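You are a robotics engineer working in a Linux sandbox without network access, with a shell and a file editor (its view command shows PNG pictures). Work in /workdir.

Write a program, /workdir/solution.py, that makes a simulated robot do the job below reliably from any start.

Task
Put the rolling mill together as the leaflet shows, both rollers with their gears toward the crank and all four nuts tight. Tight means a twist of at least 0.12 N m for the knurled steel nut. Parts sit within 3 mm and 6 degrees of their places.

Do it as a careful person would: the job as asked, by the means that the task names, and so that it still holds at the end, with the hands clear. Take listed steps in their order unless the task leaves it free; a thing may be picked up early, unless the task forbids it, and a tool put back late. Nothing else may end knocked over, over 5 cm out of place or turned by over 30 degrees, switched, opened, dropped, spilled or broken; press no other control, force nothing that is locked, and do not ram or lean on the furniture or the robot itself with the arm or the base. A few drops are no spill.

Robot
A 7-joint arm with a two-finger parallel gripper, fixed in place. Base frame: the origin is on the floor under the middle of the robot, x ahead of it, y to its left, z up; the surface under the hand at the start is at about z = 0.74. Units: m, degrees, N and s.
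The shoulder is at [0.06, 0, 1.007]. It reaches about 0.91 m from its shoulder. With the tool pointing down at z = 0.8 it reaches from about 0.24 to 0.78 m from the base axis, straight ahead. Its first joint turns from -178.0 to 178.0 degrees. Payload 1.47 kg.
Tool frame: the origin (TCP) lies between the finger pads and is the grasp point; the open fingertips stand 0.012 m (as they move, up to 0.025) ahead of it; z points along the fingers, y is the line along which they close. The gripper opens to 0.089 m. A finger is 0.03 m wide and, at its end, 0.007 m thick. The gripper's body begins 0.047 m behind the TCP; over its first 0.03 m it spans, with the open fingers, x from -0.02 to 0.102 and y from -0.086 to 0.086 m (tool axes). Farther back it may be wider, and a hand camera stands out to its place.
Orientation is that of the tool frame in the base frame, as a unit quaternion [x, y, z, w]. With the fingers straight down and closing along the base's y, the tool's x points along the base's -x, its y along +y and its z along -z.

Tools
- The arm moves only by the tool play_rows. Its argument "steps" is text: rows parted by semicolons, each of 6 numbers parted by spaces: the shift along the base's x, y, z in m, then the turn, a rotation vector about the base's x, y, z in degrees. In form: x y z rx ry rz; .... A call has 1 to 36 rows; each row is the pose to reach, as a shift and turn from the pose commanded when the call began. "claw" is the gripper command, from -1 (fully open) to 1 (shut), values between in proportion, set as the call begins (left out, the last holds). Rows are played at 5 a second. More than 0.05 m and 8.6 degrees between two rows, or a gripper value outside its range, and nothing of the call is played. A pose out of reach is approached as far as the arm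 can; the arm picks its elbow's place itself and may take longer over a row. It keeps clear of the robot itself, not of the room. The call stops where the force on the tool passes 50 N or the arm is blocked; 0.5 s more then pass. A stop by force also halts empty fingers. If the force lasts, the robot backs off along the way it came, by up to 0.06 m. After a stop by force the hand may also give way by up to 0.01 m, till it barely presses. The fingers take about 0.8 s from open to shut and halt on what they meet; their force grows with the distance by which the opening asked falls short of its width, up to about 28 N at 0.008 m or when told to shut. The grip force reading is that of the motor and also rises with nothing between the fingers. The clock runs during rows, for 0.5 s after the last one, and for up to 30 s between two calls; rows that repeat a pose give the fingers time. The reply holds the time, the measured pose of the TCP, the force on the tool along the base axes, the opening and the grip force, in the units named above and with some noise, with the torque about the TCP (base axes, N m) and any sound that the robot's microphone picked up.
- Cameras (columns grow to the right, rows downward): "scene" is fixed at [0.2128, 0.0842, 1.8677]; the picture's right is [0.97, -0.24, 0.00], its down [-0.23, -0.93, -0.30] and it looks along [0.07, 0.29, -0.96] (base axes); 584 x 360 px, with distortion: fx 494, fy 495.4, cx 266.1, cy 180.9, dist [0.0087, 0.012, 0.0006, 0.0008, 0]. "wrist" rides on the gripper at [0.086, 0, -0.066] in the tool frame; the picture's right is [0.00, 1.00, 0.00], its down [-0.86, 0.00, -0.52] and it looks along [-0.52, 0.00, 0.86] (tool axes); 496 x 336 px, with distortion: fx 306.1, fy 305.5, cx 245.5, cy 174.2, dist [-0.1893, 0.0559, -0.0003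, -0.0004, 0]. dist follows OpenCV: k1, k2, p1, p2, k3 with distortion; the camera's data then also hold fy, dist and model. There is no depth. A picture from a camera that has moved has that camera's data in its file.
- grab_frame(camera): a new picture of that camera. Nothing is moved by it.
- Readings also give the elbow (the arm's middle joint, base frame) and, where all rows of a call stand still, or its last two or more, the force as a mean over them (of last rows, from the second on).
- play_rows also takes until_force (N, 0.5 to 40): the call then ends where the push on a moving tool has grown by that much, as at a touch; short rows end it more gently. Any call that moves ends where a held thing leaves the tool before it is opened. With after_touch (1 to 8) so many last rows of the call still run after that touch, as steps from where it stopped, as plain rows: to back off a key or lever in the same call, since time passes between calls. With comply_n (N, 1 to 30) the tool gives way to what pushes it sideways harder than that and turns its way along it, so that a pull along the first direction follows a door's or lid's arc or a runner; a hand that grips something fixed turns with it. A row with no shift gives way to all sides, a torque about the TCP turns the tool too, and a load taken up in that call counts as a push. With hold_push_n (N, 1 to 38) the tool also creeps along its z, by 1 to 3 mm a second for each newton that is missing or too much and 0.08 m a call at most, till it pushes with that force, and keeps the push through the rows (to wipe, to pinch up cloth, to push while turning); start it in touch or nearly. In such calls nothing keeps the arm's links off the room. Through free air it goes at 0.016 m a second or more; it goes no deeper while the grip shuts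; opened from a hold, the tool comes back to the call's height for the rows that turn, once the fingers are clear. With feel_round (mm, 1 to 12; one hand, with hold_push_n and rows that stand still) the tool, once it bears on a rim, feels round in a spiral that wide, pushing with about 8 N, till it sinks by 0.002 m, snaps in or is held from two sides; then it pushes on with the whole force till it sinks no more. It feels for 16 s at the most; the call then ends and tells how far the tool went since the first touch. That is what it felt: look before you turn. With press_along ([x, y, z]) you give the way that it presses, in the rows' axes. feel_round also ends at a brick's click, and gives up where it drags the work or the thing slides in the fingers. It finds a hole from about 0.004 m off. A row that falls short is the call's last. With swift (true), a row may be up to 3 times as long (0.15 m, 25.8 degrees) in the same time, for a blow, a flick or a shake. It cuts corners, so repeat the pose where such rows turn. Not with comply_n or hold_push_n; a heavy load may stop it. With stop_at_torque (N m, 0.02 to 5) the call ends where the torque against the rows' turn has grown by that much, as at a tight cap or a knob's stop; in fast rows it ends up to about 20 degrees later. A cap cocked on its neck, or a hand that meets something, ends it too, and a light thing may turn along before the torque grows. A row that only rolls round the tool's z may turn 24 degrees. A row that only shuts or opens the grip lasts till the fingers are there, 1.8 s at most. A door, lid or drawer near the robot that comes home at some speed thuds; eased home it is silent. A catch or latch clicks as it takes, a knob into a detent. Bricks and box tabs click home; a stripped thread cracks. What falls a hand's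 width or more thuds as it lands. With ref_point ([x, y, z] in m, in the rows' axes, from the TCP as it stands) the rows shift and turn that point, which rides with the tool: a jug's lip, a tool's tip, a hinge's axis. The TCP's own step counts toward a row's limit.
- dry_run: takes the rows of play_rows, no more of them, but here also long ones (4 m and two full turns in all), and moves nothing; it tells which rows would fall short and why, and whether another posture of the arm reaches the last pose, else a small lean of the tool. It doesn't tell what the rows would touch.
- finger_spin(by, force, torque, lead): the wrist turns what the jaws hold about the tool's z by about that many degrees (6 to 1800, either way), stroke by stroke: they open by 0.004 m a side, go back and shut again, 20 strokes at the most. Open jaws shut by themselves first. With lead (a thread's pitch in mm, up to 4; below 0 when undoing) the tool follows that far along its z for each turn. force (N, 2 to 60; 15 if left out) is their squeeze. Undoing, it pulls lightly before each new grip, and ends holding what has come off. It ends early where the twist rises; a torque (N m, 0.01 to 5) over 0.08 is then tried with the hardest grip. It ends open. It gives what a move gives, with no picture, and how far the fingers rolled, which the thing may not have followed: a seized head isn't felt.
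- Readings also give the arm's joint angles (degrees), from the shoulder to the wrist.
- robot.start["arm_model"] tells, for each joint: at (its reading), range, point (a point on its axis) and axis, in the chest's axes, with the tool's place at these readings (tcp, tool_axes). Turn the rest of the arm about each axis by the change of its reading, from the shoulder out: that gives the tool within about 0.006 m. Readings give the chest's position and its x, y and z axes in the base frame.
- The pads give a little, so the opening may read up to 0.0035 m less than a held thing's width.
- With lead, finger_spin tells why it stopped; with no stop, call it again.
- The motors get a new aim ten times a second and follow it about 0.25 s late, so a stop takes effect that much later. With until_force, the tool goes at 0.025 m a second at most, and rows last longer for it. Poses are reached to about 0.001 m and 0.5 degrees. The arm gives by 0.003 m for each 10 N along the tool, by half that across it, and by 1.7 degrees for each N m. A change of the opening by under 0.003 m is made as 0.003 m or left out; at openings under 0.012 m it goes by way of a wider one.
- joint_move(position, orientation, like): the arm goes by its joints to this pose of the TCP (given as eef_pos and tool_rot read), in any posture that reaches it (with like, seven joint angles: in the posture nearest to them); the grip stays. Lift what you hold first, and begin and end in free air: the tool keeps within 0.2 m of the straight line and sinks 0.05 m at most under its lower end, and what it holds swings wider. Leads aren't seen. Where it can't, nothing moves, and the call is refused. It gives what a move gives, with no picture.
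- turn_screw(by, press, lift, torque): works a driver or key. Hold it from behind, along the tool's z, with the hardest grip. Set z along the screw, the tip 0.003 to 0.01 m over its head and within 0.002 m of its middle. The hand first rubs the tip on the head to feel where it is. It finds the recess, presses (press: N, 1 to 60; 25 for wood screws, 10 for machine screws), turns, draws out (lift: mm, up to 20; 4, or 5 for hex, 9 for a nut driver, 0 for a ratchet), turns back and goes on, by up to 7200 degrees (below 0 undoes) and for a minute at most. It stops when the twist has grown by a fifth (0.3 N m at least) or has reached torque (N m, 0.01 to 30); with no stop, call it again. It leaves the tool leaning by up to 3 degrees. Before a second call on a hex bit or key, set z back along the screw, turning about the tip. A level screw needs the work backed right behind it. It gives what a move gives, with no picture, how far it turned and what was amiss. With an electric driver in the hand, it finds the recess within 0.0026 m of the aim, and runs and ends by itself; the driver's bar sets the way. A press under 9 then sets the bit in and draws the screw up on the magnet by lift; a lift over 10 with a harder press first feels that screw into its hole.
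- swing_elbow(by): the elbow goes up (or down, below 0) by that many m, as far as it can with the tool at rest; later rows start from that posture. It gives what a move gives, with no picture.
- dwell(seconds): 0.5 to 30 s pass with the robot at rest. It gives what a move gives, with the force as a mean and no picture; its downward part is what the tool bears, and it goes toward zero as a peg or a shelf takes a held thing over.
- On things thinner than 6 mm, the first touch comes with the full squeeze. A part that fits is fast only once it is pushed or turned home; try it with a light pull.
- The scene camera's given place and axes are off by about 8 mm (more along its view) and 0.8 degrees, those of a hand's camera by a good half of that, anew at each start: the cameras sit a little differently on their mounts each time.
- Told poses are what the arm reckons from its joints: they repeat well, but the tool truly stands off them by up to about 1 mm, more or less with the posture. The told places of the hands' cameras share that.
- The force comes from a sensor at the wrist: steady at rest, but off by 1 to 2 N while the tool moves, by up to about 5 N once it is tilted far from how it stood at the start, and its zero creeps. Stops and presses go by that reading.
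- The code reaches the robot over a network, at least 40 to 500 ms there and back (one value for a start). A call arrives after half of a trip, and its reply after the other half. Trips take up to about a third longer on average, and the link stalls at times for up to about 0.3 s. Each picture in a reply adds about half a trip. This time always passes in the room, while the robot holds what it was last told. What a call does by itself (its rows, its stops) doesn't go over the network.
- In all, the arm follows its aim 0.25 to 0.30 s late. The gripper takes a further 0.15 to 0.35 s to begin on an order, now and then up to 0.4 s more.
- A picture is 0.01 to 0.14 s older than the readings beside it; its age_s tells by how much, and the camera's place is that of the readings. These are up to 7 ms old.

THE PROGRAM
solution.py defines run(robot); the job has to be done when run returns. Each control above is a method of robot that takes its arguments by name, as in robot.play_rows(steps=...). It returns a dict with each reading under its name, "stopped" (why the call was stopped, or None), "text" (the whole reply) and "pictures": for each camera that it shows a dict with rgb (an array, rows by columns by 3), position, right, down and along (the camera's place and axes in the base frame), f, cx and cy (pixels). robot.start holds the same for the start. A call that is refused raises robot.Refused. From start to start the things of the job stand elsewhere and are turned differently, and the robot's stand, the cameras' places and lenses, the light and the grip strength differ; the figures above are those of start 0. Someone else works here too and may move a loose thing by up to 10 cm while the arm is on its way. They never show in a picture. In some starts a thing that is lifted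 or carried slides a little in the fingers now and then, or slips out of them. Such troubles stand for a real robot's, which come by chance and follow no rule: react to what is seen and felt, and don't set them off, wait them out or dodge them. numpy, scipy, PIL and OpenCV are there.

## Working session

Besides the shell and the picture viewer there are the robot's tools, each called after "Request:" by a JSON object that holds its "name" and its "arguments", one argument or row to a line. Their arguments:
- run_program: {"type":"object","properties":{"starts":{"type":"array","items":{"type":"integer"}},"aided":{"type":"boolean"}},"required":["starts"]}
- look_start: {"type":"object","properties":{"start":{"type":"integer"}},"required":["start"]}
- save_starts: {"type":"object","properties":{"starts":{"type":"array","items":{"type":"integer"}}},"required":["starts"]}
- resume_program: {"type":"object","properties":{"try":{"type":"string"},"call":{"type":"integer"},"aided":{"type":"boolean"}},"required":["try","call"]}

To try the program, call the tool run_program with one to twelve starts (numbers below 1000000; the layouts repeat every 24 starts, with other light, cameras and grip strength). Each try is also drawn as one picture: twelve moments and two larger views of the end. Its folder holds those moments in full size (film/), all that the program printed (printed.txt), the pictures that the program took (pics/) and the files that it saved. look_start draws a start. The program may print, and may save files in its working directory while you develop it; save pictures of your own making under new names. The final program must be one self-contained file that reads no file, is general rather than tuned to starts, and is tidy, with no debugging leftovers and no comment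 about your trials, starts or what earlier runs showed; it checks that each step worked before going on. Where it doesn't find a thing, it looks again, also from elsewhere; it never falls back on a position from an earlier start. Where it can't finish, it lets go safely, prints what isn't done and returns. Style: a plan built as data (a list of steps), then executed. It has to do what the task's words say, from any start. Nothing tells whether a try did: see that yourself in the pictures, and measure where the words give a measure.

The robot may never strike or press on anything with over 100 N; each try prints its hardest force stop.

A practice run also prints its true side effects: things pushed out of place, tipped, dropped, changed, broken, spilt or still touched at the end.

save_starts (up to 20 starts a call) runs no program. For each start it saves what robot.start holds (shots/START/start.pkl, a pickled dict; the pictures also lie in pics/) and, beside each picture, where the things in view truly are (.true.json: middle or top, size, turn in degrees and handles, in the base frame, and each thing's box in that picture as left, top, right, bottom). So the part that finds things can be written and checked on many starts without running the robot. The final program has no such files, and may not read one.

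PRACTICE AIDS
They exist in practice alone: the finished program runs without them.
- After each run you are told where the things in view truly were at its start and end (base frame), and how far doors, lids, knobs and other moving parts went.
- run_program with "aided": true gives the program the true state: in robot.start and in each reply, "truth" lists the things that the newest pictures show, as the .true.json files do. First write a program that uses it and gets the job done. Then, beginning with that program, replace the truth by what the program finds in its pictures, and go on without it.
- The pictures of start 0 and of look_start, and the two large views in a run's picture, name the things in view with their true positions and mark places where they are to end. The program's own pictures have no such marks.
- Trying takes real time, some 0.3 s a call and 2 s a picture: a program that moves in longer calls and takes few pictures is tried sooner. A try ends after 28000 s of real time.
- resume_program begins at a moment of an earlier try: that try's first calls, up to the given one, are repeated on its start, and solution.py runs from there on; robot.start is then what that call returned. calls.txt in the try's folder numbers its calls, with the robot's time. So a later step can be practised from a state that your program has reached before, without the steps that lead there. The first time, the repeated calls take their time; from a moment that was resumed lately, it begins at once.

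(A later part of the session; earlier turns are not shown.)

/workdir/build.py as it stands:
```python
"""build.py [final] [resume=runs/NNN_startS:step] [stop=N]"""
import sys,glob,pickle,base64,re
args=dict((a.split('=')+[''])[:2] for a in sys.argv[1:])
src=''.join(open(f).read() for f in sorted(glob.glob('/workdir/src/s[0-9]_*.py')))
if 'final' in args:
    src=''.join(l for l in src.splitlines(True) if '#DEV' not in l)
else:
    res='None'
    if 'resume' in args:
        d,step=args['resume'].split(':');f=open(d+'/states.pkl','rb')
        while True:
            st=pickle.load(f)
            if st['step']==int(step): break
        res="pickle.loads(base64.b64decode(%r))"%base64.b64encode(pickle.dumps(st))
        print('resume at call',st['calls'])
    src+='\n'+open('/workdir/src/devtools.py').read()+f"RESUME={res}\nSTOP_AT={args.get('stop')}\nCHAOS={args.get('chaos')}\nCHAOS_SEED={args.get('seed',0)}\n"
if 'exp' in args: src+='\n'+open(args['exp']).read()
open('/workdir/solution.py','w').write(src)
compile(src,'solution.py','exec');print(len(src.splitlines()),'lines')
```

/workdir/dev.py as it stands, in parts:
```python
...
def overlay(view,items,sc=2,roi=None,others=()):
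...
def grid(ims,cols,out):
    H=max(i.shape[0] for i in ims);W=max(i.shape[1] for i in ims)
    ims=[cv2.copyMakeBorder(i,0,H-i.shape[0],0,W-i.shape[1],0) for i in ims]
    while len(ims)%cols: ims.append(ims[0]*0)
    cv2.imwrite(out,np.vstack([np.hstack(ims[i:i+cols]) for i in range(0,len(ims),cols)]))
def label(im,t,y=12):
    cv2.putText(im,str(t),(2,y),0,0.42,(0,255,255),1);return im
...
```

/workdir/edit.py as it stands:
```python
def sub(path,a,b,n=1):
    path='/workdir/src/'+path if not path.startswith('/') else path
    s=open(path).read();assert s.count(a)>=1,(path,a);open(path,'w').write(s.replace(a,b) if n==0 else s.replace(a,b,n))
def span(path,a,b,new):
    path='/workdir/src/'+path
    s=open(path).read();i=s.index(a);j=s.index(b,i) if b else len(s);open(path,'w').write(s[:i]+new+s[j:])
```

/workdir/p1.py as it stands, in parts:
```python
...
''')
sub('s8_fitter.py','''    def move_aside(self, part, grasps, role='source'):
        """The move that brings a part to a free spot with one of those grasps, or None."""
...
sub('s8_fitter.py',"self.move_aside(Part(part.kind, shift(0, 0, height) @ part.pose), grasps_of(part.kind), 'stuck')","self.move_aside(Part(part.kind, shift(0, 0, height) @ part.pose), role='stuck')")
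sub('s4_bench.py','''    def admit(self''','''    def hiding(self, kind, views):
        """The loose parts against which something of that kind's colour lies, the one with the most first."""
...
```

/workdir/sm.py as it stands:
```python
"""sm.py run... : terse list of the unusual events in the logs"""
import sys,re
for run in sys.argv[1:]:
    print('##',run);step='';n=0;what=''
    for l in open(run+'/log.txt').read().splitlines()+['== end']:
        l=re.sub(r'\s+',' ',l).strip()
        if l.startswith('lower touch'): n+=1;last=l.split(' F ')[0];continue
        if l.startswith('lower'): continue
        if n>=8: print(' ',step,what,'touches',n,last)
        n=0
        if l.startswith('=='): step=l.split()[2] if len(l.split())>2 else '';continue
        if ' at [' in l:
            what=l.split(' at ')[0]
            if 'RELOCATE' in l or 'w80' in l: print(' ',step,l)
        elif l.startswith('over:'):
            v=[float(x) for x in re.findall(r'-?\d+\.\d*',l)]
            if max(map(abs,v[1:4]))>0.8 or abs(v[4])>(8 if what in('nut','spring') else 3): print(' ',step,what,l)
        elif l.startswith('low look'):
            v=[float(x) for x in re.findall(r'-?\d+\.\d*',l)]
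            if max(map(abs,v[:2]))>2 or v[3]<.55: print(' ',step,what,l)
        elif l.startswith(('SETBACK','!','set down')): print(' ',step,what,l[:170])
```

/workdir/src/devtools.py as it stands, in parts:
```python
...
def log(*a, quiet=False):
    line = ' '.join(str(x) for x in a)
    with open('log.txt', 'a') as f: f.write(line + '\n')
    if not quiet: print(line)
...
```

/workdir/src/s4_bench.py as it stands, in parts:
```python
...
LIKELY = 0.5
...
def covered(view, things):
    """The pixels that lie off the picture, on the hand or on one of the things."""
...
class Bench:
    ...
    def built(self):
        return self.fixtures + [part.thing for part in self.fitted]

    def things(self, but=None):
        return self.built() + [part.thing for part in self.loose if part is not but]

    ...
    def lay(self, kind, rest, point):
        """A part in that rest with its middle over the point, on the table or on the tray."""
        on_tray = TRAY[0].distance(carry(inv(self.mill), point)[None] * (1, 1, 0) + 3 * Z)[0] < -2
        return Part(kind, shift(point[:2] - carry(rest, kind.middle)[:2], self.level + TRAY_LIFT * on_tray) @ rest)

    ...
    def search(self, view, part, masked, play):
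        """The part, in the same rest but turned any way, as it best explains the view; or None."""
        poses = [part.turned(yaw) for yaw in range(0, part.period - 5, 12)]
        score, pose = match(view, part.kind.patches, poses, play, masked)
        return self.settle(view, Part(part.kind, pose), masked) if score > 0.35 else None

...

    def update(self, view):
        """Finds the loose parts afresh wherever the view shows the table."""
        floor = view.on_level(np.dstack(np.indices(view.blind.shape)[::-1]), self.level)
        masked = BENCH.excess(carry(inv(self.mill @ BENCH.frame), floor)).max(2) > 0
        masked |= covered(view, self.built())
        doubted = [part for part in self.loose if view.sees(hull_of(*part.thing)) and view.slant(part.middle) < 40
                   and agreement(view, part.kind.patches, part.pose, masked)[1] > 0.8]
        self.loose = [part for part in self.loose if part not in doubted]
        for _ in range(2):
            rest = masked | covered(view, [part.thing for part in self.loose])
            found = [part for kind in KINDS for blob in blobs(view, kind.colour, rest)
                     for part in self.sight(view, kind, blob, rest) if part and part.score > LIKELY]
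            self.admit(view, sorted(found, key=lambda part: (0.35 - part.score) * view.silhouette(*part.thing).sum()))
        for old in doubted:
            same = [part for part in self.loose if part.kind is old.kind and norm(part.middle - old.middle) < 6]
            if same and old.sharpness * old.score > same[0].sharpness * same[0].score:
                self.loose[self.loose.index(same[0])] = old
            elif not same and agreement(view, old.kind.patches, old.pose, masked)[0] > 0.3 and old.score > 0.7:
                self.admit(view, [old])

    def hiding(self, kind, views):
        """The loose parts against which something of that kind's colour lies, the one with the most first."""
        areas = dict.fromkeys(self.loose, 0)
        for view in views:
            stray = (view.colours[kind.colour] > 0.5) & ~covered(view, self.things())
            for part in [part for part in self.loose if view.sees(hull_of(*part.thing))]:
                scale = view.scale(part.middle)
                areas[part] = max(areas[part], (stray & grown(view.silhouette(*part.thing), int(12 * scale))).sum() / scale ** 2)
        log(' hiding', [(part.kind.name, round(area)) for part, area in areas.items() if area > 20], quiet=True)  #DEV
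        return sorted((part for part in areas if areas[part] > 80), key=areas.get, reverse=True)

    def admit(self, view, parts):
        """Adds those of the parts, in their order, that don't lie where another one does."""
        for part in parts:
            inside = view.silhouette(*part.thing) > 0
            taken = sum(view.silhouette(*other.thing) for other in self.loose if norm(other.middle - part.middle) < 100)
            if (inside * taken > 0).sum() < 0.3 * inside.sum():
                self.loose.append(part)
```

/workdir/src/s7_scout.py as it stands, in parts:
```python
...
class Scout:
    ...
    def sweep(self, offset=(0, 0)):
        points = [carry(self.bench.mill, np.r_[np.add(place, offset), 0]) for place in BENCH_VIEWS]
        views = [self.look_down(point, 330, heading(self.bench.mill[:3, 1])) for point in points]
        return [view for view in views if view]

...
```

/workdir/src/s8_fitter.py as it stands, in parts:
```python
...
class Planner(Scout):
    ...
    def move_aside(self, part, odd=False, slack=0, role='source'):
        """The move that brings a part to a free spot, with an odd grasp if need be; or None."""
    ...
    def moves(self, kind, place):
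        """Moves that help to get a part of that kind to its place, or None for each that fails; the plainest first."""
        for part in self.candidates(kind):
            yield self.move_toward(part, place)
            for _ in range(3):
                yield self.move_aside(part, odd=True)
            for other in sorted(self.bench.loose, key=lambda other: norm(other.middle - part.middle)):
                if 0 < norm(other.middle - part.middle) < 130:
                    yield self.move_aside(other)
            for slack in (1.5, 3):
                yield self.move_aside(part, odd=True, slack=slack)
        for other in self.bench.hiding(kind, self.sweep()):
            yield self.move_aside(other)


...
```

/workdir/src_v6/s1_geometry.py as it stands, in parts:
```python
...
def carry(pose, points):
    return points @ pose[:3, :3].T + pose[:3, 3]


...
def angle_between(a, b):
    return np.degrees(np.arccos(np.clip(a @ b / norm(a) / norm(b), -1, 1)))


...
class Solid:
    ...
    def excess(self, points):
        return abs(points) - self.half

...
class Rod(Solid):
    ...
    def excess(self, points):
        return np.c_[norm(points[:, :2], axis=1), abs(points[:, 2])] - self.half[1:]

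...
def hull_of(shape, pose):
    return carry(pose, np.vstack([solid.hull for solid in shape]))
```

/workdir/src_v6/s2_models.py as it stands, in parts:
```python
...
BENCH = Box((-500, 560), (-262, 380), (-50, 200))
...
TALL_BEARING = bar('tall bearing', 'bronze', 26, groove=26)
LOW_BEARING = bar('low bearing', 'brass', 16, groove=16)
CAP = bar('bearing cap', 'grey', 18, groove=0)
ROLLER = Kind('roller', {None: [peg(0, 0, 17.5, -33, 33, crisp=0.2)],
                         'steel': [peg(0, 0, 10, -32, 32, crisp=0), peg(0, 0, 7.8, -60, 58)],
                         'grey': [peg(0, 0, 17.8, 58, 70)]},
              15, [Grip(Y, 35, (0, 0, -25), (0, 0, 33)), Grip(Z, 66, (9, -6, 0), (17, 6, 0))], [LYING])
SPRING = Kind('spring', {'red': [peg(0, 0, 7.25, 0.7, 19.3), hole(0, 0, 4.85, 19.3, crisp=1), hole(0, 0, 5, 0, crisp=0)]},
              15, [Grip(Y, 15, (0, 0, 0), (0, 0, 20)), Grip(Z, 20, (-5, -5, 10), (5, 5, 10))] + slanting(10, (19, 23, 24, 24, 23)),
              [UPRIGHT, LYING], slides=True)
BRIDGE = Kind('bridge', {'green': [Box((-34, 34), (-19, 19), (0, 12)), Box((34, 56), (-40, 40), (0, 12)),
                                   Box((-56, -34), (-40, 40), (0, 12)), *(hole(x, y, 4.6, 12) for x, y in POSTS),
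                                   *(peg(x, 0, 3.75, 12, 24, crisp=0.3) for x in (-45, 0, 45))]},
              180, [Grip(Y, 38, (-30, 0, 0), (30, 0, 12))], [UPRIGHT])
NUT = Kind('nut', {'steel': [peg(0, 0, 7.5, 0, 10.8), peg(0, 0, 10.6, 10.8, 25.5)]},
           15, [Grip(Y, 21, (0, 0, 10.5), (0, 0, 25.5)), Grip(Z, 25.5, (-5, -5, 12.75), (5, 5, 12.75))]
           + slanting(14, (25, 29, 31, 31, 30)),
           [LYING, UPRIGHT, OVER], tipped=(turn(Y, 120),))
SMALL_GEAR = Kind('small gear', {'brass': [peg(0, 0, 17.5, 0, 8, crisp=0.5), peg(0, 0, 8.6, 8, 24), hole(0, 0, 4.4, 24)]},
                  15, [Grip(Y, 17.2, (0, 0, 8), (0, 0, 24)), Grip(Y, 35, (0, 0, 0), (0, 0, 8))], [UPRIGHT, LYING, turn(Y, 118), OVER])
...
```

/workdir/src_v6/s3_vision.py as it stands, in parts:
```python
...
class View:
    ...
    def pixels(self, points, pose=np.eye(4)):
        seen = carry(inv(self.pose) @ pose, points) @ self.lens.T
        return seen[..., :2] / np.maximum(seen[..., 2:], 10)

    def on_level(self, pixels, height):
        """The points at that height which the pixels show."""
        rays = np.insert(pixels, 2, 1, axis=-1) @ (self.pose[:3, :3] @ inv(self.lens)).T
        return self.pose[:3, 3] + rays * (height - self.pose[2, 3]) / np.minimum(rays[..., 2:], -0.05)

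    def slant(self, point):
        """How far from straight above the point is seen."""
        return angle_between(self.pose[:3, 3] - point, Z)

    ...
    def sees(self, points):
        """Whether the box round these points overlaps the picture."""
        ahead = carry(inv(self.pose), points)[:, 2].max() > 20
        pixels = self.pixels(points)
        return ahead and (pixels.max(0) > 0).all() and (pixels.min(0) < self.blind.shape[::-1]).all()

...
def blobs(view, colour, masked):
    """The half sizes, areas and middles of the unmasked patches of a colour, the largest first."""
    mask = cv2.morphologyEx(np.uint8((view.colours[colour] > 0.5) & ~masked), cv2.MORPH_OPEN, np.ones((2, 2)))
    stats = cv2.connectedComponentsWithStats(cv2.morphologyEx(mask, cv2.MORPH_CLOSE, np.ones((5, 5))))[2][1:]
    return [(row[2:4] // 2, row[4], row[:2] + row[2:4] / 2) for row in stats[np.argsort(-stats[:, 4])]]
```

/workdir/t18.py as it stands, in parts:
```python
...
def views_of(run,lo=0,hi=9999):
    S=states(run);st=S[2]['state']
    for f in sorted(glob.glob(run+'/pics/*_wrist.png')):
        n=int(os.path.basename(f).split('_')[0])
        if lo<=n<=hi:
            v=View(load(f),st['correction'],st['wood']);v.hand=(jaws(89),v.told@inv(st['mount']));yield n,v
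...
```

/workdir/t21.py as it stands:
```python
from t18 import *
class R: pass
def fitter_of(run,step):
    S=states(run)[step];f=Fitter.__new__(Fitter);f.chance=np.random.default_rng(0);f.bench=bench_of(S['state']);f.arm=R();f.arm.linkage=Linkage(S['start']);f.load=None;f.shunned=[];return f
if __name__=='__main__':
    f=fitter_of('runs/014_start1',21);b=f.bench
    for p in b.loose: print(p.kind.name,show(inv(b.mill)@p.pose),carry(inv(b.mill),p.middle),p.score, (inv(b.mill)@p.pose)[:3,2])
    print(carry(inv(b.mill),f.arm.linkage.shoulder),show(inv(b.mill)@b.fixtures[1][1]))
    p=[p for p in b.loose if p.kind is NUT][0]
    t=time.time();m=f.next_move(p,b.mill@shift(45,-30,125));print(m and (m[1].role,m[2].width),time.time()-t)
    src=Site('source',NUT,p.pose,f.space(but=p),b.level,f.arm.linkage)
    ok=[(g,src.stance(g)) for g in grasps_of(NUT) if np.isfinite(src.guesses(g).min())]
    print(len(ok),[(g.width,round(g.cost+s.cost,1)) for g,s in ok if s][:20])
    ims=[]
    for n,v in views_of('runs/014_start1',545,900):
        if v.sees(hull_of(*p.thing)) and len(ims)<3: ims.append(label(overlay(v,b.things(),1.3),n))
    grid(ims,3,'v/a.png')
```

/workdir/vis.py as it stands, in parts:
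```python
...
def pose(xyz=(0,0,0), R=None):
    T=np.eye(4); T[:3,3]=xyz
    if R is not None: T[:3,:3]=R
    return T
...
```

```bash
cd /workdir && python sm.py runs/023_start53; python build.py resume=runs/020_start6:10 stop=11
```

```text
## runs/023_start53
  8 spring at [-306. 175. 7.] tilt 90 RELOCATE(90) w20/28 lean 9/13
  8 spring set down h 0.5
  9 low bearing over: w 20.1 slid [0.9 0. 0.91] turn 0.2
  9 low bearing touches 11 lower touch h 2.4 entry 60
resume at call 821
1770 lines
```

Request:
{"name": "resume_program", "arguments": {
  "try": "runs/020_start6",
  "call": 821
}}

```text
start 6: the program ran to its end; ended at 2766 s after 847 calls; force stops 2, the hardest at 59 N; side effects: none; picture: runs/024_start6/film.png
truly, at the start (base frame, m): tall bronze bearing middle [0.323, 0.399, 0.753], turned 12.0 degrees; low brass bearing middle [0.482, 0.137, 0.748], turned 117.0 degrees; dark bearing cap middle [0.585, 0.364, 0.749], turned 174.0 degrees; tall bronze bearing middle [0.768, 0.401, 0.753], turned 108.0 degrees; low brass bearing middle [0.665, 0.245, 0.748], turned -104.0 degrees; dark bearing cap middle [0.512, 0.313, 0.749], turned -12.0 degrees; steel roller middle [0.56, -0.275, 0.765], turned -2.0 degrees; steel roller middle [0.634, -0.275, 0.765], turned -2.0 degrees; red spring middle [0.461, 0.193, 0.75], turned 139.0 degrees; red spring middle [0.569, 0.223, 0.75], turned 145.0 degrees; red spring middle [0.481, -0.031, 0.75], turned 142.0 degrees; red spring middle [0.359, 0.202, 0.75], turned -178.0 degrees; green top bridge middle [0.414, 0.329, 0.752], turned -106.0 degrees; small brass gear middle [0.824, -0.171, 0.752], turned 64.0 degrees; small brass gear middle [0.545, -0.101, 0.752], turned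 134.0 degrees; large gear with handle middle [0.65, 0.15, 0.766], turned 171.0 degrees
truly, at the end (base frame, m): tall bronze bearing middle [0.566, -0.015, 0.778], turned -90.0 degrees; low brass bearing middle [0.567, 0.075, 0.819], turned 90.0 degrees; dark bearing cap middle [0.585, 0.364, 0.749], turned 174.0 degrees; tall bronze bearing middle [0.566, 0.076, 0.778], turned -90.0 degrees; low brass bearing middle [0.643, 0.166, 0.758], turned 119.0 degrees; dark bearing cap middle [0.512, 0.313, 0.749], turned -12.0 degrees; steel roller middle [0.597, -0.28, 0.766], turned 180.0 degrees; steel roller middle [0.566, 0.025, 0.791], turned 179.0 degrees; red spring middle [0.537, 0.075, 0.801], turned 93.0 degrees; red spring middle [0.597, -0.015, 0.801], turned 101.0 degrees; red spring middle [0.598, 0.075, 0.801], turned 167.0 degrees; red spring middle [0.537, -0.015, 0.801], turned 142.0 degrees; green top bridge middle [0.414, 0.329, 0.752], turned -106.0 degrees; small brass gear middle [0.824, -0.171, 0.752], turned 64.0 degrees; small brass gear middle [0.545, -0.101, 0.752], turned 134.0 degrees; large gear with handle middle [0.65, 0.15, 0.766], turned 171.0 degrees
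Trying to fit a low bearing: something is in the way of the large gear.
Trying to fit a low bearing: something is in the way of the large gear.
Trying to fit a low bearing: something is in the way of the large gear.
Trying to fit a low bearing: something is in the way of the large gear.
Trying to fit a low bearing: something is in the way of the large gear.
Trying to fit a low bearing: something is in the way of the large gear.
Trying to fit a low bearing: something is in the way of the large gear.
Trying to fit a low bearing: something is in the way of the large gear.
Not done: fit a low bearing; lay in the upper roller; fit a bearing cap; fit a bearing cap; fit the bridge; screw on a nut; screw on a nut; screw on a nut; screw on a nut; fit a small gear; fit a small gear; fit the large gear.
```

```bash
cd /workdir && python - <<'E'
from edit import *
span('s4_bench.py','    def hiding(self','    def admit(self','''    def suspect(self, kind, views):
        """The likeliest part of that kind among those that may lie half hidden, on or against another; or None."""
        parts = []
        for view in views:
            masked = self.off_table(view) | covered(view, self.things())
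            for _, _, middle in blobs(view, kind.colour, masked)[:3]:
                spot = view.on_level(middle, self.level + 10)
                parts += [self.search(view, self.lay(kind, rest, spot), masked, 40) for rest in kind.rests if view.slant(spot) < 35]
        log(' suspects', [(carry(inv(self.mill), part.middle)[:2].round(), round(part.score, 2), round(angle_between(part.pose[:3, 2], Z))) for part in parts if part], quiet=True)  #DEV
        return max((part for part in parts if part and part.score > LIKELY / 2), key=lambda part: part.score, default=None)

''')
sub('s4_bench.py','''    def update(self, view):
        """Finds the loose parts afresh wherever the view shows the table."""
        floor = view.on_level(np.dstack(np.indices(view.blind.shape)[::-1]), self.level)
        masked = BENCH.excess(carry(inv(self.mill @ BENCH.frame), floor)).max(2) > 0
        masked |= covered(view, self.built())
''','''    def off_table(self, view):
        floor = view.on_level(np.dstack(np.indices(view.blind.shape)[::-1]), self.level)
        return BENCH.excess(carry(inv(self.mill @ BENCH.frame), floor)).max(2) > 0

    def update(self, view):
        """Finds the loose parts afresh wherever the view shows the table."""
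        masked = self.off_table(view) | covered(view, self.built())
''')
E
cat > t49.py <<'E'
from t21 import *
import dev
run='runs/020_start6';f=fitter_of(run,10);b=f.bench;b.upset|={LOW_BEARING,ROLLER,SPRING}
V=[v for n,v in views_of(run,860,905)];print(len(V))
for v in V: b.update(v)
dev.log=lambda *a,**k:print(*a)
ims=[]
for k in (LOW_BEARING,TALL_BEARING,CAP,SPRING,NUT,BRIDGE,SMALL_GEAR):
    t=time.time();p=b.suspect(k,V);print(k.name,p and (carry(inv(b.mill),p.middle),p.score),time.time()-t)
    if p:
        v=min([v for v in V if v.sees(hull_of(*p.thing))],key=lambda v:v.slant(p.middle));c=v.pixels(p.middle);ims.append(label(overlay(v,[p.thing],2,roi=(c[0],c[1],200,160)),k.name))
grid(ims,4,'v/a.png')
E
python t49.py
```

```text
12
 suspects []
low bearing None 1.5886650085449219
 suspects []
tall bearing None 1.0198092460632324
 suspects []
bearing cap None 1.8373239040374756
 suspects []
spring None 0.32164740562438965
 suspects [(array([544., -29.]), np.float64(0.44), 90), (array([542., -25.]), np.float64(0.3), 90)]
nut (array([544.11, -29.49,  10.6 ]), np.float64(0.4394926448871378)) 0.594214916229248
 suspects []
bridge None 0.37141895294189453
 suspects [(array([-131.,   99.]), np.float64(0.63), 90), (array([-144.,  105.]), np.float64(0.6), 90), (array([-149.,  116.]), np.float64(0.5), 118), (array([-142.,   96.]), np.float64(0.47), 90), (array([-149.,  116.]), np.float64(0.5), 118), (array([-147.,  100.]), np.float64(0.33), 0), (array([-142.,  103.]), np.float64(0.73), 90), (array([-142.,  104.]), np.float64(0.72), 118), (array([-139.,   99.]), np.float64(0.39), 180), (array([-147.,   99.]), np.float64(0.34), 0), (array([-143.,   95.]), np.float64(0.54), 90), (array([-143.,   98.]), np.float64(0.62), 118), (array([-140.,  104.]), np.float64(0.3), 90), (array([-141.,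  103.]), np.float64(0.31), 118)]
small gear (array([-141.72,  102.6 ,   17.5 ]), np.float64(0.7321835117063661)) 2.8912758827209473
```

View /workdir/v/a.png

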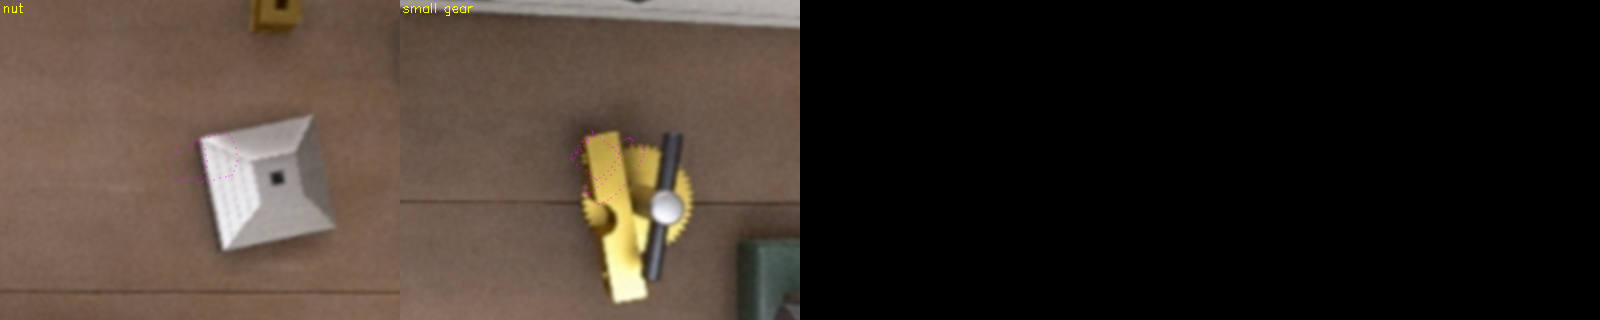

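```bash
cd /workdir && cp src_v6/s4_bench.py src/s4_bench.py && python - <<'E'
from edit import *
sub('s8_fitter.py','''        for other in self.bench.hiding(kind, self.sweep()):
            yield self.move_aside(other)
''','')
E
diff -r src_v6 src; python build.py
```

```text
diff -r src_v6/devtools.py src/devtools.py
20c20
<                 load=_part(f.load), centres=getattr(f, 'centres', None), mounts=f.arm.mounts, mount=f.arm.mount, correction=f.arm.correction, wood=f.arm.wood)
---
>                 upset=[KINDS.index(k) for k in b.upset if k], load=_part(f.load), centres=getattr(f, 'centres', None), mounts=f.arm.mounts, mount=f.arm.mount, correction=f.arm.correction, wood=f.arm.wood)
24a25
>     b.upset = {KINDS[k] for k in d.get('upset', (0, 4, 7))}
diff -r src_v6/s6_grasp.py src/s6_grasp.py
33c33
<     """The surfaces of things, to keep clear of."""
---
>     """The surfaces of things, to keep clear of. With slack, they count as that much farther off."""
35c35,36
<     def __init__(self, things):
---
>     def __init__(self, things, slack=0):
>         self.slack = slack
45c46
<                 least = min(least, solid.distance(carry(back, self.tree.data[near])).min())
---
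>                 least = min(least, solid.distance(carry(back, self.tree.data[near])).min() + self.slack)
diff -r src_v6/s7_scout.py src/s7_scout.py
30,31c30,31
<     def space(self, but=None):
<         return Space(self.bench.things(but) + [(TRAY, self.bench.mill)])
---
>     def space(self, but=None, slack=0):
>         return Space(self.bench.things(but) + [(TRAY, self.bench.mill)], slack)
74c74
<         yaws = [outward if yaw is None else yaw, outward, outward + 60, outward - 60]
---
>         yaws = [outward if yaw is None else yaw, *(outward + aside for aside in (0, 60, -60, 120, -120))]
diff -r src_v6/s8_fitter.py src/s8_fitter.py
80,82c80,82
<     def move_aside(self, part, grasps, role='source'):
<         """The move that brings a part to a free spot with one of those grasps, or None."""
<         space = self.space(but=part)
---
>     def move_aside(self, part, odd=False, slack=0, role='source'):
>         """The move that brings a part to a free spot, with an odd grasp if need be; or None."""
>         space, grasps = self.space(part, slack), grasps_of(part.kind) + (odd_grasps(part.kind, self.chance) if odd else [])
93,94c93,94
<             for _ in range(4):
<                 yield self.move_aside(part, odd_grasps(kind, self.chance))
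---
>             for _ in range(3):
>                 yield self.move_aside(part, odd=True)
97c97,99
<                     yield self.move_aside(other, grasps_of(other.kind))
---
>                     yield self.move_aside(other)
>             for slack in (1.5, 3):
>                 yield self.move_aside(part, odd=True, slack=slack)
288c290
<             move = self.move_aside(Part(part.kind, shift(0, 0, height) @ part.pose), grasps_of(part.kind), 'stuck')
---
>             move = self.move_aside(Part(part.kind, shift(0, 0, height) @ part.pose), role='stuck')
1757 lines
```

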